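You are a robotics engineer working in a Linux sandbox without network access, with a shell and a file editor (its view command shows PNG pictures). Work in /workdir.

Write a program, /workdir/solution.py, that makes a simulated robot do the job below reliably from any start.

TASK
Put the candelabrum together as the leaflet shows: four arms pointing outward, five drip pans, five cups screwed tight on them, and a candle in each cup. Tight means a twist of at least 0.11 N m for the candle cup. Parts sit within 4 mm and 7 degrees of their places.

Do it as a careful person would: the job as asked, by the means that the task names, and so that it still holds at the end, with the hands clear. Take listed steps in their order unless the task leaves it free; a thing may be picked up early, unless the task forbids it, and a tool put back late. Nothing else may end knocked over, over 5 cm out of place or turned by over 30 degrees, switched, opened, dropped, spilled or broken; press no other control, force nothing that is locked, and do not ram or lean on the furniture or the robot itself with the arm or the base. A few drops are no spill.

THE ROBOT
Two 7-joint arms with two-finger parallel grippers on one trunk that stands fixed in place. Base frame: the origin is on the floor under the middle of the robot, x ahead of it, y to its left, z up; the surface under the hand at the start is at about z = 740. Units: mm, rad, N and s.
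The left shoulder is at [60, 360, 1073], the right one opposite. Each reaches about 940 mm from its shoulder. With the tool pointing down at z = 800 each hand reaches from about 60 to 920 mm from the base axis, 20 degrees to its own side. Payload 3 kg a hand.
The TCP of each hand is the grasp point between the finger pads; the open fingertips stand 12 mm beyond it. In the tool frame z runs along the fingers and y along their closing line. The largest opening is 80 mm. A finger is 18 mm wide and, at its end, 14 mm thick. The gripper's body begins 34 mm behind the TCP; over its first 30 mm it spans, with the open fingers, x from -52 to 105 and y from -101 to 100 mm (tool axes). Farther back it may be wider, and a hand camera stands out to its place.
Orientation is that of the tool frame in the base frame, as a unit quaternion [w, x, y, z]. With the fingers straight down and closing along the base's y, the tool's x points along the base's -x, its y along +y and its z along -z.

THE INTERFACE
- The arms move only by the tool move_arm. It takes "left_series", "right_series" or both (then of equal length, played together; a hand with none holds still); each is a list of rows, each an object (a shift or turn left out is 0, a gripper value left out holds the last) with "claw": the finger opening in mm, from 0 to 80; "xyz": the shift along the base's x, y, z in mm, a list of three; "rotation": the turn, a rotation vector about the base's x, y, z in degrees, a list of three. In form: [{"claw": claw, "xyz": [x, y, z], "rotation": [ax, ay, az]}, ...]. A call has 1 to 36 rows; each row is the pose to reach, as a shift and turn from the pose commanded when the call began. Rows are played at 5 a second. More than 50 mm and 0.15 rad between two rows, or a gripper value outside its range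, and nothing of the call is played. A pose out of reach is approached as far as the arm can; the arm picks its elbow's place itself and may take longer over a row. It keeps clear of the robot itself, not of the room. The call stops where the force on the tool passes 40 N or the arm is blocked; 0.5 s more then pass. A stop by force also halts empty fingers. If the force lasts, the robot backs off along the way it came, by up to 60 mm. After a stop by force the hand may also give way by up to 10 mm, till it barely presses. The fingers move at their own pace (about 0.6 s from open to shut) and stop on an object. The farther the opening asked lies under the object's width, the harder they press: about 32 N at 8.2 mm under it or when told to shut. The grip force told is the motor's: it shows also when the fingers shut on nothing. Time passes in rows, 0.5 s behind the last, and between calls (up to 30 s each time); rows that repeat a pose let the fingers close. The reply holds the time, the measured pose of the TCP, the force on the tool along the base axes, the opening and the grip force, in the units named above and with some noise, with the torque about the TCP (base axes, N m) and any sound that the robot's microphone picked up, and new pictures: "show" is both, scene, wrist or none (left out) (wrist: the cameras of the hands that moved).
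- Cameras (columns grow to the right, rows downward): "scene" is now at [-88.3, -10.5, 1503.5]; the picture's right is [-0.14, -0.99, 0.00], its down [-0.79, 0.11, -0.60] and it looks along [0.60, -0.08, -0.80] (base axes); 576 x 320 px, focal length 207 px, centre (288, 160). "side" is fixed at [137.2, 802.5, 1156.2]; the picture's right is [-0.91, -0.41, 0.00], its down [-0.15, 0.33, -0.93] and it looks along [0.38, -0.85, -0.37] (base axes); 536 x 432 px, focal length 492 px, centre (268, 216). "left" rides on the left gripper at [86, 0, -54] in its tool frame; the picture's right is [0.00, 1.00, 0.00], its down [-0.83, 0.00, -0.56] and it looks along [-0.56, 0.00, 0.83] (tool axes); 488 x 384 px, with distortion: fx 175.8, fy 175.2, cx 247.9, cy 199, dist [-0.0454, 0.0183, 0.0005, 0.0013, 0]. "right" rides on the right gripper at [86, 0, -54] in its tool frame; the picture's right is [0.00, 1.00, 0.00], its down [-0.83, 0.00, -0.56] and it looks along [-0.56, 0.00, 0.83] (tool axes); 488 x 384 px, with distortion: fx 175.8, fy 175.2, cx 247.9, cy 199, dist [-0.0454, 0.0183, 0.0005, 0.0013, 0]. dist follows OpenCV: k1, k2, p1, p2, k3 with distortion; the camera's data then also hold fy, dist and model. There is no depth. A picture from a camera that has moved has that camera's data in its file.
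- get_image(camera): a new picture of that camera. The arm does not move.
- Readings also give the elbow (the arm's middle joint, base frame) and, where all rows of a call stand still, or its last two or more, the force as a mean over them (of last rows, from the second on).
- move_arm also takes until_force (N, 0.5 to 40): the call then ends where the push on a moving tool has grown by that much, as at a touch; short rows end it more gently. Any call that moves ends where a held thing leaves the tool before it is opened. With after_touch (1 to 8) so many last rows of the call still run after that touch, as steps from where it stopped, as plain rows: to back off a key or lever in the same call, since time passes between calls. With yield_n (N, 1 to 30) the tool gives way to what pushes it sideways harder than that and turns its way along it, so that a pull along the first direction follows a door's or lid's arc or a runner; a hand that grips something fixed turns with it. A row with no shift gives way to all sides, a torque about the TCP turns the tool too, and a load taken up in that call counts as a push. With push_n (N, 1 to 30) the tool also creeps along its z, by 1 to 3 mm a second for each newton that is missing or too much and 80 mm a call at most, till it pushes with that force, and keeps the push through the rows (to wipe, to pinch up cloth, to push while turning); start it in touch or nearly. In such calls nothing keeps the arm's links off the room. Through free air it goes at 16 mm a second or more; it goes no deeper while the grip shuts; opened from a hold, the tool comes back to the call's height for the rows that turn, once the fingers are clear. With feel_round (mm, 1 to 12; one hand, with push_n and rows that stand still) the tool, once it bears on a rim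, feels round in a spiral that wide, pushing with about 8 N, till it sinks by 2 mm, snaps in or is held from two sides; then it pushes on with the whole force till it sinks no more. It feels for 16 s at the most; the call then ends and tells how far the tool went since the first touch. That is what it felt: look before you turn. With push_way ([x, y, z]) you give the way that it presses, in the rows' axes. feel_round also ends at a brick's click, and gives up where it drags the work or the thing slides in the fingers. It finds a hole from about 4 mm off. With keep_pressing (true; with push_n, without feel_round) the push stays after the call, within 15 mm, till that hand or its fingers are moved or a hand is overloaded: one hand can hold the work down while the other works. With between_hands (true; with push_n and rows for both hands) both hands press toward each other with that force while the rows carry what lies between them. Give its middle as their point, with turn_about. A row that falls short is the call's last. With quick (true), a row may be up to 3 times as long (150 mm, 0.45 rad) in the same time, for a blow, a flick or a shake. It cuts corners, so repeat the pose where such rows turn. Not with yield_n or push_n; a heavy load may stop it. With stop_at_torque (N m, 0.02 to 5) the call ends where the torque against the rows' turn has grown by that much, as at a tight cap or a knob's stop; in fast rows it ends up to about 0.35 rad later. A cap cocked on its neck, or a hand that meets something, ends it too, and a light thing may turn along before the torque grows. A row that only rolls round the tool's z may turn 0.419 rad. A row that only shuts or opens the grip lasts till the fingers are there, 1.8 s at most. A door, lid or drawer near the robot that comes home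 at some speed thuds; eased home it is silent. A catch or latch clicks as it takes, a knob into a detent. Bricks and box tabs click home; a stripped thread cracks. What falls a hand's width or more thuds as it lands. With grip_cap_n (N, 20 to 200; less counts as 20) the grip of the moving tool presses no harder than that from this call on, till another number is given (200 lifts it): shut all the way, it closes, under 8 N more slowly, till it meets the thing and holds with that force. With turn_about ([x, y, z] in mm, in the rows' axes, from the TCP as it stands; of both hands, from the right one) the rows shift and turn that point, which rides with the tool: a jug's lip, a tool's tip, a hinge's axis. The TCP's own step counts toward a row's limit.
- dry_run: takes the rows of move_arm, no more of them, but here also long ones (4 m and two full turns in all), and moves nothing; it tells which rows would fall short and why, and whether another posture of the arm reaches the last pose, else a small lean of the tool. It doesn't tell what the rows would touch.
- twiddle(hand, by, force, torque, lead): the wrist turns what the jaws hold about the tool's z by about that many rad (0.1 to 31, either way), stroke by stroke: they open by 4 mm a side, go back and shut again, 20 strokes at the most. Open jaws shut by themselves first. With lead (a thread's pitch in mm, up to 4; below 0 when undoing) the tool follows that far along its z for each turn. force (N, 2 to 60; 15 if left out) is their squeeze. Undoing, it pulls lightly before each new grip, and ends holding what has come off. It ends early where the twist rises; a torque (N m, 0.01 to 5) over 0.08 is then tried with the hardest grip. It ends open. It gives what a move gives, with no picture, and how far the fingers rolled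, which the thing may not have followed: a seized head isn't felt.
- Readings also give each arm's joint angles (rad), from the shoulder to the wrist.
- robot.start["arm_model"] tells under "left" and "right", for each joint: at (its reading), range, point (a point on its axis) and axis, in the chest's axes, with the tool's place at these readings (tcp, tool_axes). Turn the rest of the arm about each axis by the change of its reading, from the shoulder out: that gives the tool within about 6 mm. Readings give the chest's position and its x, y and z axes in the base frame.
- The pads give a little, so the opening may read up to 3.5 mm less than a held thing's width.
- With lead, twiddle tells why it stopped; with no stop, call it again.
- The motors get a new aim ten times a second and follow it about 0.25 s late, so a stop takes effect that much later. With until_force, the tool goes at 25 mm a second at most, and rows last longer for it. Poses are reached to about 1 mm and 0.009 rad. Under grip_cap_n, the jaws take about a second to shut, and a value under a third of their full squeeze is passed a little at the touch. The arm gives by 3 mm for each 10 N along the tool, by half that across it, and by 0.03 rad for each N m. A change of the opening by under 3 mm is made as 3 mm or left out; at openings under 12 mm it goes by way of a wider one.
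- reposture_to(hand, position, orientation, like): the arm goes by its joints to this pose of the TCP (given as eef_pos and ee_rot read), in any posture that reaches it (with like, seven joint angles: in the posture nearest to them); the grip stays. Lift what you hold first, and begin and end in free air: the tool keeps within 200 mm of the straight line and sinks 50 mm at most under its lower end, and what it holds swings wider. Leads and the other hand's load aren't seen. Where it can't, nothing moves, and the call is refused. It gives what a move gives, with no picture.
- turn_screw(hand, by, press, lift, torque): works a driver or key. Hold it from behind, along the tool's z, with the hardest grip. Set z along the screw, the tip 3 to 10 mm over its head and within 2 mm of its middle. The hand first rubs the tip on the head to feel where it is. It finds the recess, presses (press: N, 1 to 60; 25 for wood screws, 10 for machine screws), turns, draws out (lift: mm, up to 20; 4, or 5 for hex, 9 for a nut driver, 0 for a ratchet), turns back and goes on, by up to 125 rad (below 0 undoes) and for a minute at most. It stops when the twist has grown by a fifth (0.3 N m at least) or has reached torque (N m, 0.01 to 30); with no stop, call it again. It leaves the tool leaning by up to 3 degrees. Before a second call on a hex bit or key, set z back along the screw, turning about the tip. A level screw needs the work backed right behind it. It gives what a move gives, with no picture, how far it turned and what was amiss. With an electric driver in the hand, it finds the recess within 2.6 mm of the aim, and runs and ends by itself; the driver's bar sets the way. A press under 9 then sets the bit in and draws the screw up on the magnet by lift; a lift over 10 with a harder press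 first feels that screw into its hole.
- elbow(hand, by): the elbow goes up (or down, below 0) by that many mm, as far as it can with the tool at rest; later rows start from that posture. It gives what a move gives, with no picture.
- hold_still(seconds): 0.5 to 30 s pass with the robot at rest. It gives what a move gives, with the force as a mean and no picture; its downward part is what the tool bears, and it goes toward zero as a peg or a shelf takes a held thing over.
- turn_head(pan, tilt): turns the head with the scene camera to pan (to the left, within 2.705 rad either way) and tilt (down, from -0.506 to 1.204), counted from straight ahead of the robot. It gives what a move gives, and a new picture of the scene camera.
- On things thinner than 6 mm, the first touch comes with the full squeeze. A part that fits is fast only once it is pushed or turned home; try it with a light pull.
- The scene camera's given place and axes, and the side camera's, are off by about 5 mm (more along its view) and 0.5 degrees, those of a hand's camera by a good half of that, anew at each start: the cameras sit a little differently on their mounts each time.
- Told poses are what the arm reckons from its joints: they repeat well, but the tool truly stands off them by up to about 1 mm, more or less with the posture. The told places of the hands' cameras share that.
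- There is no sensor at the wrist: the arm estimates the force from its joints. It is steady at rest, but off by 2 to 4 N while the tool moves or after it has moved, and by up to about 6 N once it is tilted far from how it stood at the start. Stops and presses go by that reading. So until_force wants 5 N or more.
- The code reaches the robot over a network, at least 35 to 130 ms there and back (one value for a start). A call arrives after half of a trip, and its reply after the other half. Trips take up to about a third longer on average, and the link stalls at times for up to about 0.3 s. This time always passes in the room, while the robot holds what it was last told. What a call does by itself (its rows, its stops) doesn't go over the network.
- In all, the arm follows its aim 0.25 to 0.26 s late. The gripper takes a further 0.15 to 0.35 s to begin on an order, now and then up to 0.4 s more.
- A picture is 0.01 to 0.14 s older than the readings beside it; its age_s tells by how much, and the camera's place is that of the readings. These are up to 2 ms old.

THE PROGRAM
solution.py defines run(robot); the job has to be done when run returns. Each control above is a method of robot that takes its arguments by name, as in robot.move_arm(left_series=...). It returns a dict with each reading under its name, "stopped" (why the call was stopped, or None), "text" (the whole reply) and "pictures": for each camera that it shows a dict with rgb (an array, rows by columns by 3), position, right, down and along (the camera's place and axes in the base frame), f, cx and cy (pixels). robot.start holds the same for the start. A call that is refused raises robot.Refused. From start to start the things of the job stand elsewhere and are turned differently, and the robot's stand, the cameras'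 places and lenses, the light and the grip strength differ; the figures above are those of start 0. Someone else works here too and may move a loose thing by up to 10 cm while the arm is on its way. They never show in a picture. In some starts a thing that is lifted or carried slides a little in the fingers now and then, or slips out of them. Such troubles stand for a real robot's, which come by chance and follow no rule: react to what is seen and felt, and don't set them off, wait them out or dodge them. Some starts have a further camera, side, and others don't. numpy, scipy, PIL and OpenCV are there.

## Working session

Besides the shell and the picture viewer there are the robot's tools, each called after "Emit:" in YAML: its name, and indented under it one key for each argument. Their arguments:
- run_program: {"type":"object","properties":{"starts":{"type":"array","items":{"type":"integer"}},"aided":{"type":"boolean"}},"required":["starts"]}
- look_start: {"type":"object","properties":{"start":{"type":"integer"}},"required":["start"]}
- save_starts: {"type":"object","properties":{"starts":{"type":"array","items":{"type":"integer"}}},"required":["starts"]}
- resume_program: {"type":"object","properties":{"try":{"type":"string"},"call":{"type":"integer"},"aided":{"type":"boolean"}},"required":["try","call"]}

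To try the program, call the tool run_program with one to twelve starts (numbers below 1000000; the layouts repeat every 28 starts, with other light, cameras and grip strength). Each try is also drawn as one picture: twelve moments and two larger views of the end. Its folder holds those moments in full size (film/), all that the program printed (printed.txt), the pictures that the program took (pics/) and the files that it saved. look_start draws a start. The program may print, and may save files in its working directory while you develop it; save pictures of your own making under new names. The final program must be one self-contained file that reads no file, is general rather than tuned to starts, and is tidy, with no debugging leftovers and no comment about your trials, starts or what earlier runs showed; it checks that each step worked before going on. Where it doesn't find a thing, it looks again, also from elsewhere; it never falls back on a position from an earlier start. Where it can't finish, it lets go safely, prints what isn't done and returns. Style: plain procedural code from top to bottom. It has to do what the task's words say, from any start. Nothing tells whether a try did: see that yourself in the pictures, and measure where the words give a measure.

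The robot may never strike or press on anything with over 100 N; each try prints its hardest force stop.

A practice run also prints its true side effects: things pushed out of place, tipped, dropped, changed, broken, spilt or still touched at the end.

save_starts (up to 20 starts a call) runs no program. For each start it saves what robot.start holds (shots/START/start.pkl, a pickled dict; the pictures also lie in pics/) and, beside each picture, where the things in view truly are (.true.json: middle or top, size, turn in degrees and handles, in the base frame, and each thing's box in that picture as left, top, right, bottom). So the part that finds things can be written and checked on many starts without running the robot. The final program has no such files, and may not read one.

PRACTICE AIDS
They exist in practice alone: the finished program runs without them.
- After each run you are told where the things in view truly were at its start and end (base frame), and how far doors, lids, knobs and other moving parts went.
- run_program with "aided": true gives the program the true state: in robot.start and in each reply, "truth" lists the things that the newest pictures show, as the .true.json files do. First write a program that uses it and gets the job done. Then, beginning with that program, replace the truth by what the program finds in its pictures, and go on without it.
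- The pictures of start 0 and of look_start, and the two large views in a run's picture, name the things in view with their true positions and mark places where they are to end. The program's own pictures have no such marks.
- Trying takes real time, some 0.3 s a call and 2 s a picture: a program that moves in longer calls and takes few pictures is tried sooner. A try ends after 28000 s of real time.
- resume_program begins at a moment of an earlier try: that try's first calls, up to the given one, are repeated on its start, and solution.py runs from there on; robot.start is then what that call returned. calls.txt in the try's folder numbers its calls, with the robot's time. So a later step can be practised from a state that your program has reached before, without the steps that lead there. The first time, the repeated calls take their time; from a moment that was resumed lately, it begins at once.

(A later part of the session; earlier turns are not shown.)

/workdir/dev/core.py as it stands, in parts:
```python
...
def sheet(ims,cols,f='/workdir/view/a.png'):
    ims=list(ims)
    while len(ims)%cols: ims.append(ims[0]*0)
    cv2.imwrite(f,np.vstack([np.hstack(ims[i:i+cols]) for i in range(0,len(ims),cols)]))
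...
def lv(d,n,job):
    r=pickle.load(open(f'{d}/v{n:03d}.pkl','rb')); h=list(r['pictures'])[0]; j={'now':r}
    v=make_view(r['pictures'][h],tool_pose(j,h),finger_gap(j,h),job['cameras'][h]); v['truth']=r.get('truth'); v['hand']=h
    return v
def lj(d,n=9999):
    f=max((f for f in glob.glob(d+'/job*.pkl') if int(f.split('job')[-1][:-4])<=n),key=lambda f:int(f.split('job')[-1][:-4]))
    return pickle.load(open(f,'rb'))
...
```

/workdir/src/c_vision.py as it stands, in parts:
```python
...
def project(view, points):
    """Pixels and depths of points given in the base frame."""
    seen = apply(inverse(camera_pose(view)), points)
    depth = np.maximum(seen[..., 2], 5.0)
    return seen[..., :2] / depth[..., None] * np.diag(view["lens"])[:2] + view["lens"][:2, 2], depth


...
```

View /workdir/runs/016_start3/film.png

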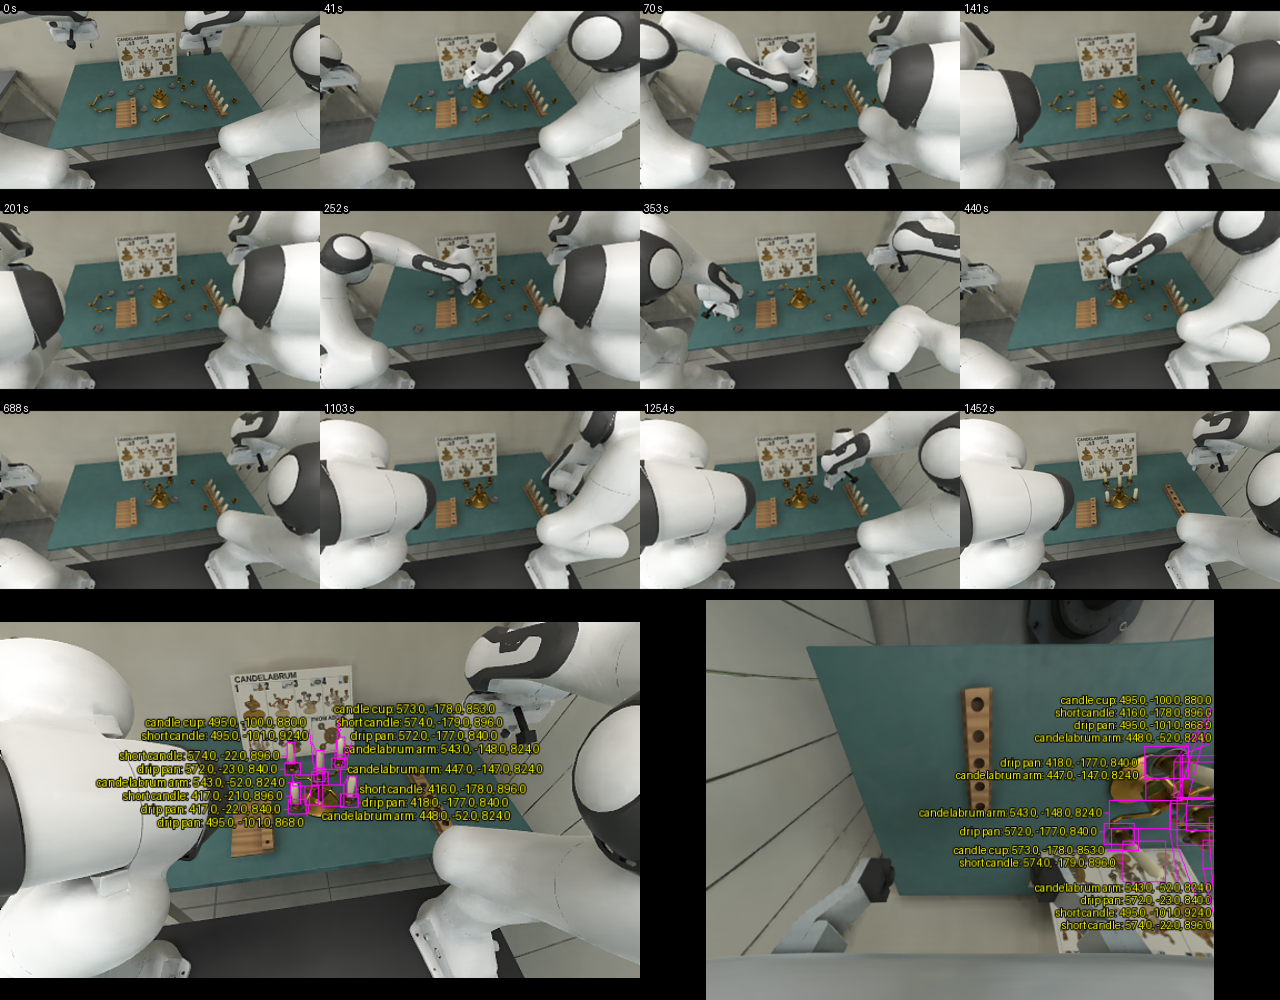

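```bash
cd /workdir && awk '/REVIEW cup/{f=1} f' runs/016_start0/log.txt | grep -E "PLAN|TROUBLE|PULL|lowered|FELT|twiddle|TIGHTEN|mounted cup|SOUND|LOST|PROUD" | cut -c1-175 | head -90
```

```text
[224 491] PLAN cup(295.8 -117.9 742.0 yaw -0.0 sl 0.3) m0.70 c0.93 left (295.8 -117.8 768.0 yaw -165 tilt 0 lean 0) -> 4 (495.6 -100.4 892.4 yaw -80 tilt -0 lean -0) cost 3.4
[236 518]    lowered [-0.22 -0.6   6.16] [0.8, -1.6, 0.9] True
[237 520]    FELT [-0.42  0.3   0.16] [0.6, -1.0, 0.7]
[239 523]    lowered [-0.22 -0.1   0.06] [1.6, -0.1, 1.9] True
[240 524]    PULL [-0.3  0.1  8.6] [-0.8, 0.5, -1.1] False
[245 533]    lowered [-0.13  0.27  4.92] [-1.1, 1.0, -0.8] True
[246 545]    FELT [-0.93  0.77 -4.58] [-2.2, 3.3, 2.9]
[248 547]    lowered [-1.03  0.97 -4.08] [0.4, 2.4, 3.7] True
[251 550]    mounted cup 1 (417.0 -24.0 838.2 yaw 135.0 sl 1.1) met 0.63 shown 0.95 col 1.00 by [-0.57  0.04 -0.5 ] ERR [-0.2 -0.8  2.2]
[251 550] TIGHTEN 1
[252 553]    mounted cup 1 (417.1 -23.9 838.1 yaw 135.0 sl 1.1) met 0.74 shown 0.95 col 1.00 by [ 0.15  0.1  -0.62] ERR [-0.1 -0.7  2.1]
[255 620]    twiddle left 17 0.2 17.0 7 [-0.74  2.25  1.76] 179.3 44.2
[257 650]    twiddle left 6 0.2 6.004 4 [-0.04  1.25  0.86] 179.1 44.2
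[259 668]    twiddle left 3 0.2 3.002 3 [-0.14  0.35  0.26] 179.0 43.6
[261 685]    twiddle left 3 0.15000000000000002 3.002 2 [ 0.36 -0.65 -0.74] 178.9 44.6
[263 710]    twiddle left 3 0.15000000000000002 3.002 3 [-0.84 -0.55 -0.24] 179.0 42.2
[265 717]    mounted cup 1 (416.2 -23.5 838.1 yaw 135.0 sl 1.1) met 0.72 shown 0.95 col 1.00 by [-0.94  0.49 -0.61] ERR [-0.  -0.2  2.1]
[265 717] TROUBLE the cup didn't get tight
[272 735] PLAN cup(416.2 -23.5 838.7 yaw 135.0 sl 1.1) m0.77 c0.93 right (415.9 -23.2 864.7 yaw 135 tilt 0 lean 0) -> 4 (495.4 -100.4 892.4 yaw 65 tilt 1 lean 0) cost 4.0
[283 761]    lowered [-0.16  0.33  5.98] [-0.4, -0.9, -0.8] True
[284 772]    FELT [ 0.24 -0.07 -0.02] [-1.5, -0.7, 0.0]
[286 774]    lowered [ 0.44 -0.17 -0.32] [0.1, -0.9, 0.9] True
[287 776]    PULL [0.1 0.4 9.2] [-0.6, -0.9, -1.1] False
[292 786]    lowered [ 1.23  0.4  -3.63] [0.0, -3.4, 1.7] True
[295 790]    mounted cup 3 (572.2 -177.8 838.7 yaw -46.1 sl 1.1) met 0.82 shown 0.97 col 0.99 by [ 0.25 -0.26 -0.04] ERR [-0.6 -0.   2.7]
[295 790] TIGHTEN 3
[296 793]    mounted cup 3 (572.3 -177.6 838.3 yaw -46.1 sl 1.1) met 0.79 shown 0.95 col 1.00 by [ 0.07  0.23 -0.46] ERR [-0.5  0.2  2.3]
[299 860]    twiddle right 17 0.2 17.0 7 [-1.18 -0.22 -0.04] 179.5 44.6
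[301 890]    twiddle right 6 0.2 6.004 4 [-0.48  0.58 -0.04] 179.7 42.2
[303 908]    twiddle right 3 0.2 3.002 3 [-0.68  0.68  0.26] 179.7 42.2
[305 925]    twiddle right 3 0.15000000000000002 3.002 2 [-0.48  0.58  0.16] 179.8 44.6
[307 951]    twiddle right 3 0.15000000000000002 3.002 3 [-0.68 -0.72  1.26] 180.0 44.6
[309 956]    mounted cup 3 (571.8 -178.4 838.2 yaw -46.1 sl 1.1) met 0.80 shown 0.97 col 1.00 by [-0.44 -0.77 -0.54] ERR [ 0.1 -0.6  2.2]
[309 956] TROUBLE the cup didn't get tight
[315 972] PLAN cup(684.4 -281.4 743.5 yaw 0.0 sl 1.1) m0.71 c0.82 right (684.1 -281.1 769.5 yaw 45 tilt 0 lean 0) -> 4 (495.3 -100.2 892.4 yaw 90 tilt -0 lean 1) cost 3.6
[326 1000]    lowered [-0.16  0.48 -3.24] [-0.1, -0.9, -0.1] True
[327 1002]    PULL [ 0.1 -0.2  8.9] [-1.1, -0.5, -0.8] False
[332 1011]    lowered [-0.89  0.17  6.45] [-0.8, -1.1, 0.3] True
[333 1014]    FELT [-0.39  0.27 -1.05] [0.0, -3.4, 1.8]
[335 1016]    lowered [ 0.31  0.87 -1.05] [-0.5, -2.4, 2.7] True
[338 1020]    mounted cup 1 (417.2 -22.4 841.2 yaw 134.8 sl 1.1) met 0.79 shown 1.00 col 1.00 by [ 0.77 -0.12  2.48] 
[338 1020] TIGHTEN 1
[339 1022]    mounted cup 1 (417.2 -22.6 841.4 yaw 134.8 sl 1.1) met 0.77 shown 1.00 col 1.00 by [ 0.04 -0.2   2.67] 
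[342 1089]    twiddle right 17 0.2 17.0 7 [-0.2   0.52 -1.34] 179.7 44.6
[344 1114]    STOP twiddle the twist at the wrist rose to the torque asked for
[344 1114]    twiddle right 6 0.2 1.99 4 [0.6  0.52 1.16] 179.3 42.2
[346 1127]    STOP twiddle the twist at the wrist rose to the torque asked for
[346 1127]    twiddle right 3 0.2 0.035 2 [0.5  0.82 0.56] 179.0 42.6
[348 1130]    mounted cup 1 (417.7 -22.2 838.3 yaw 134.8 sl 1.1) met 0.77 shown 0.98 col 1.00 by [ 0.46  0.38 -0.41] 
[350 1130] PLAN cup(539.0 -321.4 745.0 yaw 0.0 sl 2.4) m0.70 c0.86 right (538.2 -321.0 771.0 yaw 30 tilt 0 lean 0) -> 4 (495.6 -100.1 892.4 yaw 75 tilt -2 lean 2) cost 3.2
[361 1152]    lowered [ 1.35 -0.72  6.75] [0.1, -1.4, 1.3] True
[362 1154]    FELT [ 0.25  0.28 -3.15] [-0.9, -0.6, 0.2]
[364 1157]    lowered [ 0.15 -0.02 -3.35] [-1.3, -1.4, -0.9] True
[365 1158]    PULL [-0.1  0.1  8.4] [0.1, 0.2, -1.1] False
[370 1169]    lowered [ 1.26  1.06 -0.6 ] [0.8, -2.6, -0.4] True
[373 1172]    mounted cup 0 (572.5 -22.4 840.9 yaw 44.7 sl 1.1) met 0.78 shown 0.98 col 1.00 by [1.13 0.75 2.16] 
[373 1172] TIGHTEN 0
[374 1175]    mounted cup 0 (572.2 -22.3 841.6 yaw 44.7 sl 1.1) met 0.77 shown 0.99 col 1.00 by [-0.33  0.17  2.85] 
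[377 1242]    twiddle right 17 0.2 17.0 7 [-0.19  0.56 -0.54] 178.9 43.6
[379 1258]    STOP twiddle the twist at the wrist rose to the torque asked for
[379 1258]    twiddle right 6 0.2 1.117 3 [-0.49 -0.34  0.96] 179.1 42.2
[381 1281]    STOP twiddle the twist at the wrist rose to the torque asked for
[381 1281]    twiddle right 3 0.2 0.576 2 [ 0.81 -1.04  0.36] 179.0 42.6
[383 1284]    mounted cup 0 (572.1 -22.5 838.7 yaw 44.7 sl 1.1) met 0.77 shown 0.95 col 1.00 by [-0.1  -0.28 -0.08] 
[386 1289] PLAN cup(309.4 -343.8 745.2 yaw 0.0 sl 4.4) m0.71 c0.91 left (309.5 -341.3 771.0 yaw -105 tilt 12 lean 0) -> 4 (495.5 -99.2 892.4 yaw -100 tilt 8 lean -2) cost 6.8
[397 1313]    lowered [-0.01 -0.08 -3.42] [-0.4, 0.7, 2.8] True
[398 1315]    PULL [ 0.2 -0.5  8.9] [-0.7, 0.6, -0.7] False
[403 1324]    lowered [-0.43 -0.56 -0.07] [0.2, -1.7, 2.7] True
[406 1328]    mounted cup 2 (416.7 -177.9 841.4 yaw -135.1 sl 1.1) met 0.66 shown 0.97 col 1.00 by [-0.28 -0.93  2.61] 
[406 1328] TIGHTEN 2
[407 1330]    mounted cup 2 (417.1 -178.7 841.0 yaw -135.1 sl 1.1) met 0.77 shown 0.99 col 1.00 by [ 0.36 -0.75  2.28] 
[410 1396]    twiddle left 17 0.2 17.0 7 [-0.49  1.17  3.96] 179.7 43.2
[412 1422]    STOP twiddle the twist at the wrist rose to the torque asked for
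[412 1422]    twiddle left 6 0.2 1.815 4 [ 0.31  0.57 -0.24] 179.6 42.2
[414 1435]    STOP twiddle the twist at the wrist rose to the torque asked for
[414 1435]    twiddle left 3 0.2 0.017 2 [-0.19  0.37  0.06] 179.6 42.2
[416 1438]    mounted cup 2 (417.1 -178.7 838.3 yaw -135.1 sl 1.1) met 0.73 shown 0.95 col 1.00 by [ 0.04 -0.02 -0.47] 
[419 1443] PLAN cup(614.8 -356.4 741.9 yaw 0.0 sl 0.8) m0.64 c0.94 right (614.7 -356.1 767.9 yaw 30 tilt 0 lean 0) -> 4 (495.3 -100.2 892.4 yaw 75 tilt 0 lean 1) cost 2.9
[430 1465]    lowered [ 0.09  0.46 -3.55] [-0.9, -3.4, -0.5] True
[431 1467]    PULL [ 0.  -0.3  8.4] [0.2, -1.5, -2.0] False
[432 1468] TROUBLE the cup's thread doesn't take the middle stud
[437 1479]    lowered [0.17 0.63 3.49] [0.0, -1.2, -1.2] True
[443 1496]    mounted cup 0 (572.3 -22.8 838.8 yaw 44.7 sl 1.1) met 0.62 shown 0.95 col 0.99 by [ 0.48 -0.76  0.01] 
[443 1496]    mounted cup 1 (417.5 -22.6 838.9 yaw 134.7 sl 1.1) met 0.71 shown 0.97 col 0.99 by [-0.24 -0.8   0.15] 
[443 1496]    mounted cup 2 (417.4 -177.7 838.5 yaw -135.4 sl 1.1) met 0.67 shown 0.99 col 0.97 by [ 0.08 -0.8  -0.26] 
[443 1496]    LOST {'pan': 2}
[461 1558] PLAN pan(615.7 90.1 740.0 yaw 0.0 sl 0.0) m0.54 c0.82 left (616.1 88.3 755.6 yaw -75 tilt -12 lean 0) -> 4 (492.9 -100.7 880.1 yaw -170 tilt -12 lean 0) cost 3.0
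[472 1583]    lowered [ 0.5  -0.22 10.84] [1.1, 1.0, -0.8] True
[473 1589]    FELT [-1.5   0.68 -0.66] [2.0, 0.6, 1.7]
[475 1591]    lowered [-1.2   0.38 -0.66] [0.0, -0.3, 1.5] True
```

```bash
cd /workdir && awk '/REVIEW cup/{f=1} f' runs/016_start1/log.txt | grep -E "PLAN|TROUBLE|PULL|lowered|FELT|twiddle|TIGHTEN|SOUND|LOST|PROUD" | grep -v STOP| cut -c1-150 | head -62
```

```text
[254 582] PLAN cup(436.2 -179.5 741.4 yaw -90.2 sl 0.3) m0.73 c0.96 right (435.3 -179.8 767.3 yaw -165 tilt -12 lean 0) -> 4 (596.6 -149.7 889.9 yaw 3
[266 615]    lowered [-0.56 -0.24  7.03] [-0.4, 1.5, -0.5] True
[267 620]    FELT [-1.36 -1.24 -2.37] [-0.1, -0.1, 1.5]
[269 622]    lowered [-1.36 -1.24 -2.57] [-0.7, -0.4, 1.1] True
[270 624]    PULL [-0.1 -0.2  8.9] [-1.5, -0.8, -0.8] False
[275 634]    lowered [1.22 0.32 0.88] [0.8, 0.9, 0.4] True
[278 638] TIGHTEN 0
[282 708]    twiddle right 17 0.2 17.0 7 [-1.2   1.06  1.26] 179.2 43.2
[284 732]    twiddle right 6 0.2 1.815 4 [ 0.3  -1.14  1.86] 179.5 42.8
[286 748]    twiddle right 3 0.2 0.559 2 [ 0.8  -1.44  1.06] 179.5 43.5
[290 751] PLAN cup(779.4 -225.1 740.1 yaw 0.0 sl 0.0) m0.76 c0.94 right (779.4 -225.1 766.1 yaw 45 tilt 0 lean 0) -> 4 (595.6 -150.3 889.9 yaw 70 tilt
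[301 771]    lowered [ 0.15 -0.23 -2.76] [0.4, -0.2, 2.3] True
[302 773]    PULL [-0.5  0.4  8.8] [-0.6, 0.0, 0.3] False
[307 781]    lowered [0.12 0.19 5.5 ] [0.7, 1.0, -0.8] True
[308 790]    FELT [-1.68 -0.01  0.5 ] [1.7, -0.9, 2.2]
[310 792]    lowered [-1.48 -0.31  0.3 ] [1.8, 0.6, 1.2] True
[313 796] TIGHTEN 2
[317 864]    twiddle right 17 0.2 17.0 7 [ 0.3   0.58 -0.04] 179.8 44.2
[319 880]    twiddle right 6 0.2 1.117 3 [-0.2   0.28  1.06] 179.8 42.5
[321 900]    twiddle right 3 0.2 0.035 2 [-0.2   0.68  0.86] 179.2 42.5
[325 905] PLAN cup(786.4 -377.3 740.4 yaw 0.0 sl 0.0) m0.77 c0.90 right (786.4 -377.3 766.4 yaw 15 tilt 0 lean 0) -> 4 (594.9 -150.9 889.9 yaw 60 tilt
[336 928]    lowered [ 0.1  -0.38 -2.64] [1.1, 0.5, 0.5] True
[337 930]    PULL [-0.5  0.1  8.6] [-0.4, 0.9, -2.5] False
[342 942]    lowered [-0.39  0.93  0.4 ] [1.0, 0.5, 0.4] True
[345 945] TIGHTEN 1
[349 1016]    twiddle right 17 0.2 17.0 7 [0.55 2.35 0.16] 179.8 44.2
[351 1041]    twiddle right 6 0.2 1.99 4 [-0.05  0.35  1.16] 179.4 42.5
[353 1054]    twiddle right 3 0.2 0.017 2 [0.45 0.75 1.46] 179.1 42.5
[357 1057] PLAN cup(473.8 -381.1 740.1 yaw 0.0 sl 0.0) m0.80 c0.85 right (473.8 -381.1 766.1 yaw 60 tilt 0 lean 0) -> 4 (594.9 -151.2 889.9 yaw 65 til
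[368 1081]    lowered [-0.19 -0.1  -2.83] [1.7, -1.6, 0.6] True
[369 1083]    PULL [ 0.8 -0.4  8.9] [1.8, -2.0, -1.4] False
[374 1093]    lowered [ 1.05 -0.35  0.4 ] [0.4, 0.5, 1.1] True
[377 1097] TIGHTEN 3
[381 1166]    twiddle right 17 0.2 17.0 7 [ 0.31  0.11 -1.24] 178.9 44.5
[383 1182]    twiddle right 6 0.2 1.117 3 [-0.39  0.51  0.76] 178.7 42.5
[385 1203]    twiddle right 3 0.2 0.209 2 [-1.19 -0.69  0.66] 179.0 42.8
[389 1208] PLAN cup(607.9 -630.2 739.7 yaw 0.0 sl 0.0) m0.80 c0.91 right (607.9 -630.2 765.7 yaw 45 tilt 0 lean 0) -> 4 (594.9 -151.1 889.9 yaw 70 til
[400 1233]    lowered [-0.18  0.57  0.88] [1.7, -1.7, 0.5] True
[401 1235]    PULL [ 0.6 -0.4  9. ] [1.2, -1.5, -2.3] False
[402 1237] TROUBLE the cup's thread doesn't take the middle stud
[407 1249]    lowered [-0.38  0.84  0.41] [0.2, 0.1, 2.5] True
[418 1283] PLAN cup(450.4 225.5 740.5 yaw 89.7 sl 0.3) m0.86 c0.94 left (450.5 225.6 766.5 yaw -60 tilt 0 lean 0) -> 4 (594.9 -150.7 889.9 yaw -125 ti
[429 1306]    lowered [0.09 0.51 1.33] [0.4, 1.3, -0.8] True
[430 1308]    PULL [-0.3 -0.1  9.2] [0.9, -0.5, -1.7] False
[431 1309] TROUBLE the cup's thread doesn't take the middle stud
[436 1321]    lowered [ 0.71 -0.34  1.16] [1.2, 0.4, 1.2] True
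[447 1354] PLAN cup(510.5 225.4 741.1 yaw 90.0 sl 0.1) m0.72 c0.94 left (510.5 225.4 767.1 yaw -60 tilt 0 lean 0) -> 4 (595.1 -150.6 889.9 yaw -105 ti
[458 1376]    lowered [0.05 0.8  1.37] [1.4, 1.2, 1.2] True
[459 1378]    PULL [ 0.6 -0.3  8.7] [2.1, 1.3, -1.4] False
[460 1380] TROUBLE the cup's thread doesn't take the middle stud
[465 1392]    lowered [ 0.1  -0.17  1.21] [1.4, 0.4, 0.6] True
[476 1425] PLAN cup(450.3 224.6 741.0 yaw 59.7 sl 0.1) m0.75 c0.94 left (450.3 224.6 767.0 yaw -105 tilt 0 lean 0) -> 4 (595.1 -150.7 889.9 yaw -60 ti
[487 1449]    lowered [-0.14  0.31  0.92] [0.0, -0.4, 0.4] True
[488 1451]    PULL [0.  0.  8.9] [-0.2, 1.1, 0.2] False
[489 1453] TROUBLE the cup's thread doesn't take the middle stud
[494 1465]    lowered [0.4  0.59 0.65] [-0.6, -0.5, -1.0] True
[505 1498] PLAN cup(510.3 225.9 740.4 yaw 150.1 sl 0.3) m0.78 c0.95 left (510.4 226.0 766.4 yaw -30 tilt 0 lean 0) -> 4 (595.0 -150.8 889.9 yaw -95 ti
[516 1520]    lowered [0.28 0.34 1.27] [0.8, -0.4, -0.1] True
[517 1522]    PULL [-0.1 -0.2  8.7] [-0.2, -0.5, -1.9] False
[518 1524] TROUBLE the cup's thread doesn't take the middle stud
[523 1536]    lowered [0.69 0.12 0.61] [0.5, 0.2, 0.3] True
[534 1570] PLAN cup(450.9 224.6 740.6 yaw 59.8 sl 0.2) m0.82 c0.95 left (450.8 224.7 766.6 yaw -60 tilt 0 lean 0) -> 4 (594.9 -150.7 889.9 yaw -75 til
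```

```bash
cd /workdir && sed -n '/^\[432 /,/^\[495 /p' runs/016_start0/log.txt | grep -v "refresh\|STOP" | cut -c1-165 | head -48; grep -h "^\[596 \|^\[601 " runs/016_start0/log.txt | cut -c1-250
```

```text
[432 1468] TROUBLE the cup's thread doesn't take the middle stud
[433 1470]   set down (615.0 90.1 766.0 yaw 30 tilt 0 lean -0) 0.8626720874333813
[437 1479]    lowered [0.17 0.63 3.49] [0.0, -1.2, -1.2] True
[440 1483] REVIEW cup
[443 1496]    mounted foot None (494.7 -100.4 741.7 yaw 44.8 sl 0.0) met 0.66 shown 0.70 col 1.00 by [ 0.08 -0.05 -0.75] 
[443 1496]    mounted arm 0 (509.6 -85.5 804.5 yaw 44.7 sl 1.1) met 0.53 shown 0.62 col 0.98 by [ 0.05 -0.02  0.1 ] ERR [ 0.6 -0.9  2.7]
[443 1496]    mounted arm 1 (479.5 -85.3 803.7 yaw 134.7 sl 1.1) met 0.58 shown 0.60 col 1.00 by [ 0.08  0.02 -0.78] ERR [-0.1 -0.2  1.8]
[443 1496]    mounted arm 2 (479.8 -115.7 804.1 yaw -135.4 sl 1.1) met 0.54 shown 0.62 col 0.97 by [ 0.09 -0.54 -0.3 ] ERR [-0.3 -0.3  2.2]
[443 1496]    mounted arm 3 (510.0 -115.6 804.0 yaw -45.2 sl 1.1) met 0.53 shown 0.56 col 1.00 by [-0.25 -0.35 -0.43] ERR [ 0.7 -0.6  2.1]
[443 1496]    mounted pan 0 (571.8 -22.0 836.2 yaw 44.7 sl 1.1) met 0.54 shown 0.70 col 0.93 by [-0.47  0.66 -0.55] ERR [-0.1  0.1  2.2]
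[443 1496]    mounted pan 1 (417.8 -21.8 836.3 yaw 134.7 sl 1.1) met 0.65 shown 0.53 col 0.84 by [-0.23  0.28 -0.46] ERR [-0.3  0.2  2.3]
[443 1496]    mounted pan 2 (417.4 -176.9 836.3 yaw -135.4 sl 1.1) met 0.58 shown 0.72 col 0.82 by [ 0.47  1.95 -0.48] ERR [-0.7  0.   2.3]
[443 1496]    mounted pan 3 (572.6 -179.1 836.3 yaw -45.2 sl 1.1) met 0.30 shown 0.71 col 0.57 by [ 0.71 -0.84 -0.43] ERR [-0.3 -0.2 -0.7]
[443 1496]    mounted pan 4 (487.9 -101.3 864.9 yaw 44.8 sl 0.0) met 0.18 shown 0.99 col 0.08 by [-7.49 -0.9   0.49] 
[443 1496]    mounted pan 3 (572.5 -179.3 836.3 yaw -45.2 sl 1.1) met 0.29 shown 0.71 col 0.57 by [ 0.07 -0.76 -0.46] ERR [-0.5 -0.4 -0.7]
[443 1496]    mounted pan 4 (487.8 -101.4 864.9 yaw 44.8 sl 0.0) met 0.19 shown 0.99 col 0.08 by [-6.9  -0.94  0.5 ] 
[443 1496]    mounted cup 0 (572.3 -22.8 838.8 yaw 44.7 sl 1.1) met 0.62 shown 0.95 col 0.99 by [ 0.48 -0.76  0.01] 
[443 1496]    mounted cup 1 (417.5 -22.6 838.9 yaw 134.7 sl 1.1) met 0.71 shown 0.97 col 0.99 by [-0.24 -0.8   0.15] 
[443 1496]    mounted cup 2 (417.4 -177.7 838.5 yaw -135.4 sl 1.1) met 0.67 shown 0.99 col 0.97 by [ 0.08 -0.8  -0.26] 
[443 1496]    LOST {'pan': 2}
[443 1496] SEARCH {'pan': 2} [array([ 494.61, -100.38,  742.44])]
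[447 1517]    found pan(615.7 90.1 740.0 yaw 0.0 sl 0.0) m0.54 c0.82
[447 1517] SEARCH {'pan': 1} []
[461 1558] PLAN pan(615.7 90.1 740.0 yaw 0.0 sl 0.0) m0.54 c0.82 left (616.1 88.3 755.6 yaw -75 tilt -12 lean 0) -> 4 (492.9 -100.7 880.1 yaw -170 tilt -12 lean 0) c
[468 1572]    held pan gap 48.8 met 0.43 by [-0.67  0.11 -1.9 ] [-0.08 -0.47 -0.07] ERR [-0.2 -1.4  2. ]
[469 1579]    held pan gap 48.8 met 0.45 by [ 0.16 -0.08 -0.02] [-0.14  0.17 -0.04] ERR [-0.6 -0.7  1.6]
[469 1579]    mounted foot None (494.6 -100.6 742.3 yaw 45.1 sl 0.0) met 0.72 shown 0.74 col 1.00 by [-0.1  -0.19 -0.14] 
[469 1579]    goal (493.2 -100.9 878.2 yaw -170 tilt -12 lean -0) target (494.6 -100.6 864.4 yaw 45.1 sl 0.0)
[472 1583]    lowered [ 0.5  -0.22 10.84] [1.1, 1.0, -0.8] True
[473 1589]    FELT [-1.5   0.68 -0.66] [2.0, 0.6, 1.7]
[475 1591]    lowered [-1.2   0.38 -0.66] [0.0, -0.3, 1.5] True
[478 1595]    mounted pan 4 (493.7 -100.4 864.5 yaw 45.1 sl 0.0) met 0.46 shown 0.99 col 0.46 by [-0.91  0.19  0.1 ] ERR [-0.3 -0.4  2.5]
[478 1595] TROUBLE the pan doesn't sit in its place
[479 1597] REVIEW pan
[484 1616]    mounted foot None (494.8 -100.5 741.6 yaw 45.0 sl 0.0) met 0.62 shown 0.70 col 0.99 by [ 0.24  0.12 -0.84] 
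[484 1616]    mounted arm 0 (510.0 -85.8 804.3 yaw 45.0 sl 1.1) met 0.49 shown 0.62 col 0.96 by [ 0.31 -0.25 -0.12] ERR [ 0.9 -1.   2.4]
[484 1616]    mounted arm 1 (479.5 -84.9 803.5 yaw 134.9 sl 1.1) met 0.53 shown 0.57 col 0.98 by [-0.06  0.5  -0.9 ] ERR [-0.2  0.   1.7]
[484 1616]    mounted arm 2 (479.7 -115.8 804.0 yaw -135.2 sl 1.1) met 0.53 shown 0.61 col 0.96 by [-0.26  0.03 -0.46] ERR [-0.2 -0.5  2.1]
[484 1616]    mounted arm 3 (509.8 -115.4 804.1 yaw -45.2 sl 1.1) met 0.39 shown 0.64 col 0.93 by [-0.33  0.26 -0.37] ERR [ 0.5 -0.3  2.2]
[484 1616]    mounted pan 0 (571.9 -22.2 836.0 yaw 45.0 sl 1.1) met 0.56 shown 0.69 col 0.93 by [-0.44  0.56 -0.72] ERR [-0.  -0.1  2. ]
[484 1616]    mounted pan 1 (417.4 -22.1 836.1 yaw 134.9 sl 1.1) met 0.65 shown 0.53 col 0.87 by [ 0.06  0.44 -0.62] ERR [-0.7  0.   2.1]
[484 1616]    mounted pan 2 (417.4 -176.9 836.2 yaw -135.2 sl 1.1) met 0.56 shown 0.70 col 0.87 by [-0.23  1.17 -0.56] ERR [-0.7  0.   2.2]
[484 1616]    mounted pan 4 (494.0 -100.1 863.6 yaw 45.0 sl 0.0) met 0.50 shown 0.99 col 0.66 by [-0.84  0.38 -0.86] ERR [-0.  -0.1  1.6]
[484 1616]    mounted pan 3 (572.5 -179.3 836.2 yaw -45.2 sl 1.1) met 0.30 shown 0.71 col 0.53 by [ 0.24 -1.06 -0.51] ERR [-0.4 -0.4 -0.8]
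[484 1616]    mounted cup 0 (572.3 -22.8 838.7 yaw 45.0 sl 1.1) met 0.64 shown 0.95 col 0.99 by [ 0.44 -0.69 -0.09] 
[484 1616]    mounted cup 1 (417.1 -22.8 838.9 yaw 134.9 sl 1.1) met 0.69 shown 0.99 col 0.98 by [-0.23 -0.78  0.17] 
[484 1616]    mounted cup 2 (417.4 -177.7 838.4 yaw -135.2 sl 1.1) met 0.67 shown 0.99 col 0.98 by [-0.03 -0.8  -0.38] 
[484 1616] SEARCH {'pan': 1} []
[596 2046]    STOP move_arm stopped in row 19 (left hand): the arm was blocked (arm near the other arm); the commanded pose is now the measured one
[596 2046] TROUBLE stopped in row 19 (left hand): the arm was blocked (arm near the other arm); the commanded pose is now the measured one
[601 2065]    off aim right [-3.26 -2.47  0.  ] [ 0.23  0.04 -5.13] (551.6 -81.0 940.0 yaw 18.9 sl 180.0)
[601 2065] TROUBLE the right hand fell short of its aim
```

```bash
cd /workdir && grep -E "PLAN|TROUBLE|SEARCH|SOUND|LOST|PROUD|left the tool|found" runs/016_start4/log.txt | sed -n '20,200p' | cut -c1-165 | head -70
```

```text
[28 106] PLAN cup(599.5 -276.8 740.1 yaw 0.0 sl 0.0) m0.79 c0.88 right (599.5 -276.8 766.1 yaw 120 tilt 0 lean 0) -> None (704.9 0.0 766.0 yaw 30 tilt 0 lean 0) cost
[44 135] PLAN cup(649.2 -124.1 739.8 yaw 0.0 sl 0.0) m0.83 c0.88 right (650.8 -124.5 765.4 yaw -15 tilt -24 lean 0) -> None (391.6 -359.7 765.7 yaw 15 tilt -24 lean 
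[60 164] PLAN cup(606.9 -51.7 740.1 yaw 0.0 sl 0.0) m0.84 c0.94 right (606.9 -51.7 766.1 yaw 15 tilt 0 lean 0) -> None (705.0 -150.1 766.0 yaw 45 tilt 0 lean -0) cos
[66 177]    STOP move_arm stopped in row 3 (right hand): the held thing left the tool; the commanded pose is now the measured one
[66 177] TROUBLE the part isn't in the fingers
[70 192] SEARCH {'cup': 1} [array([607. , -52.3, 789.8])]
[74 210]    found cup(607.2 -52.3 739.6 yaw 0.0 sl 0.0) m0.78 c0.90
[78 221] PLAN cup(607.2 -52.3 739.6 yaw 0.0 sl 0.0) m0.78 c0.90 left (606.6 -52.9 765.5 yaw -135 tilt -12 lean 0) -> None (405.9 345.3 765.9 yaw 15 tilt -12 lean 0) 
[95 254] PLAN arm(519.9 300.7 739.9 yaw -1.9 sl 2.0) m0.54 c0.80 left (523.9 300.5 777.3 yaw 178 tilt 12 lean 0) -> 0 (561.7 -133.9 838.5 yaw -135 tilt 10 lean 0) co
[113 292] PLAN arm(344.8 61.4 740.0 yaw -80.3 sl 2.0) m0.63 c0.65 right (345.5 57.5 777.3 yaw 100 tilt 12 lean 0) -> 2 (528.2 -167.0 838.5 yaw 45 tilt 10 lean -0) co
[119 305]    STOP move_arm stopped in row 4 (right hand): the held thing left the tool; the commanded pose is now the measured one
[119 305] TROUBLE the part isn't in the fingers
[123 323] SEARCH {'arm': 1} [array([345.5,  57. , 800.6])]
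[128 345]    found arm(342.7 65.3 739.8 yaw -79.0 sl 2.0) m0.53 c0.85
[132 354] PLAN arm(342.7 65.3 739.8 yaw -79.0 sl 2.0) m0.53 c0.85 right (343.5 61.4 777.1 yaw 101 tilt 12 lean 0) -> 2 (528.1 -167.3 838.5 yaw 45 tilt 10 lean -0) co
[148 383] PLAN arm(445.5 -29.0 739.9 yaw -103.3 sl 2.0) m0.61 c0.85 right (444.6 -32.9 777.2 yaw 77 tilt 12 lean 0) -> 3 (561.8 -167.2 838.5 yaw 135 tilt 10 lean 0) 
[164 410] PLAN arm(505.5 -266.1 740.1 yaw -100.8 sl 2.0) m0.67 c0.91 right (489.7 -353.8 772.9 yaw 169 tilt 12 lean 0) -> None (374.2 -66.8 775.9 yaw 0 tilt 12 lean 
[182 449] PLAN arm(375.3 -155.5 739.7 yaw 89.4 sl 2.4) m0.61 c0.97 left (375.2 -150.9 776.9 yaw -91 tilt 18 lean 0) -> 1 (528.0 -133.4 838.5 yaw -45 tilt 16 lean -0)
[204 506] PLAN pan(679.6 272.1 739.8 yaw 0.0 sl 0.0) m0.53 c0.96 left (680.5 270.4 755.6 yaw -60 tilt -12 lean 0) -> 1 (469.0 -74.1 849.2 yaw -25 tilt -12 lean 0) co
[220 535] PLAN pan(423.5 226.8 739.4 yaw 0.0 sl 0.0) m0.57 c0.75 left (424.5 225.1 755.6 yaw -60 tilt -12 lean 0) -> 0 (621.2 -74.7 849.6 yaw -135 tilt -12 lean 0) c
[236 564] PLAN pan(541.6 226.8 739.6 yaw 0.0 sl 0.0) m0.61 c0.88 left (542.6 225.1 755.6 yaw -60 tilt -12 lean 0) -> 4 (543.0 -150.8 877.1 yaw -175 tilt -12 lean 0) 
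[252 596] PLAN pan(698.3 106.6 739.3 yaw 0.0 sl 0.0) m0.46 c0.66 left (698.9 104.7 755.6 yaw -75 tilt -12 lean 0) -> 2 (465.7 -226.9 849.8 yaw 170 tilt -12 lean 0) c
[271 637] PLAN pan(608.2 89.9 739.5 yaw 0.0 sl 0.0) m0.71 c0.95 right (606.3 90.4 755.6 yaw 165 tilt -12 lean 0) -> 3 (624.5 -227.9 849.5 yaw -0 tilt -12 lean 0) cos
[294 698] PLAN cup(405.0 345.2 739.4 yaw 120.2 sl 0.3) m0.72 c0.89 left (405.8 345.5 765.3 yaw -150 tilt 12 lean 0) -> 4 (545.1 -149.0 889.0 yaw -85 tilt 12 lean 0) 
[300 713]    STOP move_arm stopped in row 3 (left hand): the held thing left the tool; the commanded pose is now the measured one
[300 713] TROUBLE the part isn't in the fingers
[305 732] SEARCH {'cup': 1} [array([405.1, 345.5, 788.7])]
[310 757]    found cup(407.0 345.4 739.8 yaw 0.0 sl 0.0) m0.78 c0.84
[312 757] PLAN cup(407.0 345.4 739.8 yaw 0.0 sl 0.0) m0.78 c0.84 left (407.7 345.9 765.7 yaw -150 tilt 12 lean 0) -> 4 (544.9 -149.2 889.0 yaw -65 tilt 12 lean 0) co
[349 988] TROUBLE the cup didn't get tight
[359 1018] PLAN cup(706.0 1.1 739.2 yaw -89.9 sl 0.1) m0.75 c0.97 left (706.0 1.0 765.2 yaw 0 tilt 0 lean 0) -> 4 (545.3 -149.8 889.1 yaw -65 tilt -0 lean -0) cost 4
[395 1181] PLAN cup(622.4 -71.7 835.4 yaw 44.7 sl 1.1) m0.80 c0.91 right (622.7 -71.4 861.4 yaw 45 tilt 0 lean 0) -> 4 (545.5 -149.5 889.1 yaw 65 tilt 1 lean -0) cos
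[435 1413] TROUBLE the cup didn't get tight
[443 1440] PLAN cup(358.3 -190.2 739.7 yaw 0.0 sl 0.0) m0.64 c0.92 left (358.3 -190.2 765.7 yaw -45 tilt 0 lean 0) -> 4 (544.8 -149.4 889.1 yaw -99 tilt 0 lean -0) c
[449 1454]    STOP move_arm stopped in row 4 (left hand): the held thing left the tool; the commanded pose is now the measured one
[449 1454] TROUBLE the part isn't in the fingers
[468 1652] TROUBLE the cup didn't get tight
[474 1668] PLAN cup(467.6 -229.4 835.4 yaw -134.3 sl 1.1) m-1.00 c-1.00 right (467.3 -229.7 861.4 yaw 15 tilt 0 lean 0) -> 4 (544.8 -149.5 889.1 yaw 115 tilt -1 lean
[515 1895] TROUBLE the cup didn't get tight
[521 1910] PLAN cup(619.8 -72.2 835.4 yaw 45.8 sl 1.1) m-1.00 c-1.00 right (620.1 -71.9 861.4 yaw 90 tilt 0 lean 0) -> 4 (544.8 -149.8 889.1 yaw 110 tilt 1 lean -1) 
[527 1927]    STOP move_arm stopped in row 3 (right hand): the held thing left the tool; the commanded pose is now the measured one
[527 1927] TROUBLE the part isn't in the fingers
[545 2118] TROUBLE the cup didn't get tight
[555 2146] PLAN cup(620.0 -72.6 835.4 yaw 45.9 sl 1.1) m-1.00 c-1.00 left (620.3 -72.3 861.4 yaw -75 tilt 0 lean 0) -> 4 (544.9 -149.7 889.1 yaw -175 tilt -1 lean 1)
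[592 2367] TROUBLE the cup didn't get tight
[599 2386] PLAN cup(620.9 -70.8 835.4 yaw 45.5 sl 1.1) m0.70 c0.90 right (621.2 -70.5 861.4 yaw 45 tilt 0 lean 0) -> 4 (544.9 -149.8 889.1 yaw 106 tilt 1 lean 0) cos
[630 2484] TROUBLE the cup won't go into its place
[641 2513]    LOST {'pan': 1}
[641 2513] SEARCH {'pan': 1} [array([ 358.6, -190.3,  789.8]), array([620.4, -71.6, 886.3]), array([ 544.43, -150.3 ,  739.1 ])]
[645 2534]    found pan(645.0 45.4 739.5 yaw 0.0 sl 0.0) m0.73 c0.81
[649 2542] PLAN pan(645.0 45.4 739.5 yaw 0.0 sl 0.0) m0.73 c0.81 left (643.3 44.4 755.6 yaw -150 tilt -12 lean 0) -> 0 (620.3 -73.7 849.5 yaw -105 tilt -12 lean 0) c
[667 2588]    LOST {'pan': 1}
[667 2588] SEARCH {'pan': 1} [array([ 544.37, -150.34,  739.1 ])]
[671 2608] TROUBLE no pan was found
[682 2639] PLAN cup(390.7 -301.0 739.6 yaw -0.1 sl 0.4) m0.81 c0.96 left (390.8 -300.9 765.6 yaw -90 tilt 0 lean 0) -> 4 (544.2 -149.3 889.1 yaw -24 tilt -0 lean 0) 
[696 2672] TROUBLE the place for the cup isn't where it was
[708 2704]    LOST {'pan': 1}
[708 2704] SEARCH {'pan': 1} [array([ 544.35, -150.25,  739.1 ])]
[712 2725] TROUBLE no pan was found
[717 2744] SEARCH {'pan': 1} []
[728 2784] TROUBLE no pan was found
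[734 2803] PLAN cup(584.6 -375.5 740.1 yaw 0.0 sl 0.0) m0.71 c0.96 right (583.8 -375.9 766.0 yaw 30 tilt 12 lean 0) -> 4 (544.4 -150.5 889.0 yaw 96 tilt 12 lean -0) 
[753 2854] TROUBLE the place for the cup isn't where it was
[766 2894]    LOST {'pan': 1}
[766 2894] SEARCH {'pan': 1} [array([ 544.33, -150.45,  739.1 ])]
[770 2914] TROUBLE no pan was found
[775 2934] SEARCH {'pan': 1} []
[786 2972] TROUBLE no pan was found
[789 2989] SEARCH {'pan': 1} []
[800 3026] TROUBLE no pan was found
```

```bash
cd /workdir && ls runs/016_start0/v4[0-7]*.pkl | xargs -n1 basename | tr '\n' ' '; ls runs/016_start0/v2[89]*.pkl runs/016_start0/v30*.pkl | xargs -n1 basename | tr '\n' ' '; cat > dev/zoom.py <<'EOF'
# zoom.py rundir n:x,y,z ...  (crop round a base point; 'h' = round the TCP)
from core import *
d=sys.argv[1]; ims=[]; pt_=None; half=45
for a in sys.argv[2:]:
    if '/' in a: d=a; continue
    if a[0]=='r': half=float(a[1:]); continue
    if ',' in a or a=='h': pt_=a; continue
    v=lv(d,int(a),lj(d,max(int(a),30)))
    p=v['tool'][:3,3] if pt_=='h' else np.array(eval(pt_),float)
    c,dep=project(v,p); h=half*176/dep; size=320; s=size/(2*h)
    A=np.array([[s,0,size/2-s*c[0]],[0,s,size/2-s*c[1]]])
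    im=np.clip(cv2.warpAffine(v['rgb'],A,(size,size),flags=cv2.INTER_CUBIC)*1.3,0,255).astype(np.uint8)[...,::-1].copy()
    cv2.putText(im,a,(3,14),0,0.5,(255,255,255),1); ims.append(im)
sheet(ims,min(4,len(ims)))
EOF
cd dev && python3 zoom.py ../runs/016_start0 572,-178,850 289 295 309 443 615,90,755 440 495,-100,875 478 427 ../runs/016_start0 417,-178,850 416
```

```text
v400.pkl v406.pkl v407.pkl v416.pkl v420.pkl v421.pkl v426.pkl v427.pkl v440.pkl v441.pkl v442.pkl v443.pkl v445.pkl v446.pkl v447.pkl v450.pkl v451.pkl v452.pkl v453.pkl v455.pkl v456.pkl v457.pkl v458.pkl v462.pkl v463.pkl v468.pkl v469.pkl v478.pkl v280.pkl v289.pkl v295.pkl v296.pkl v309.pkl 
```

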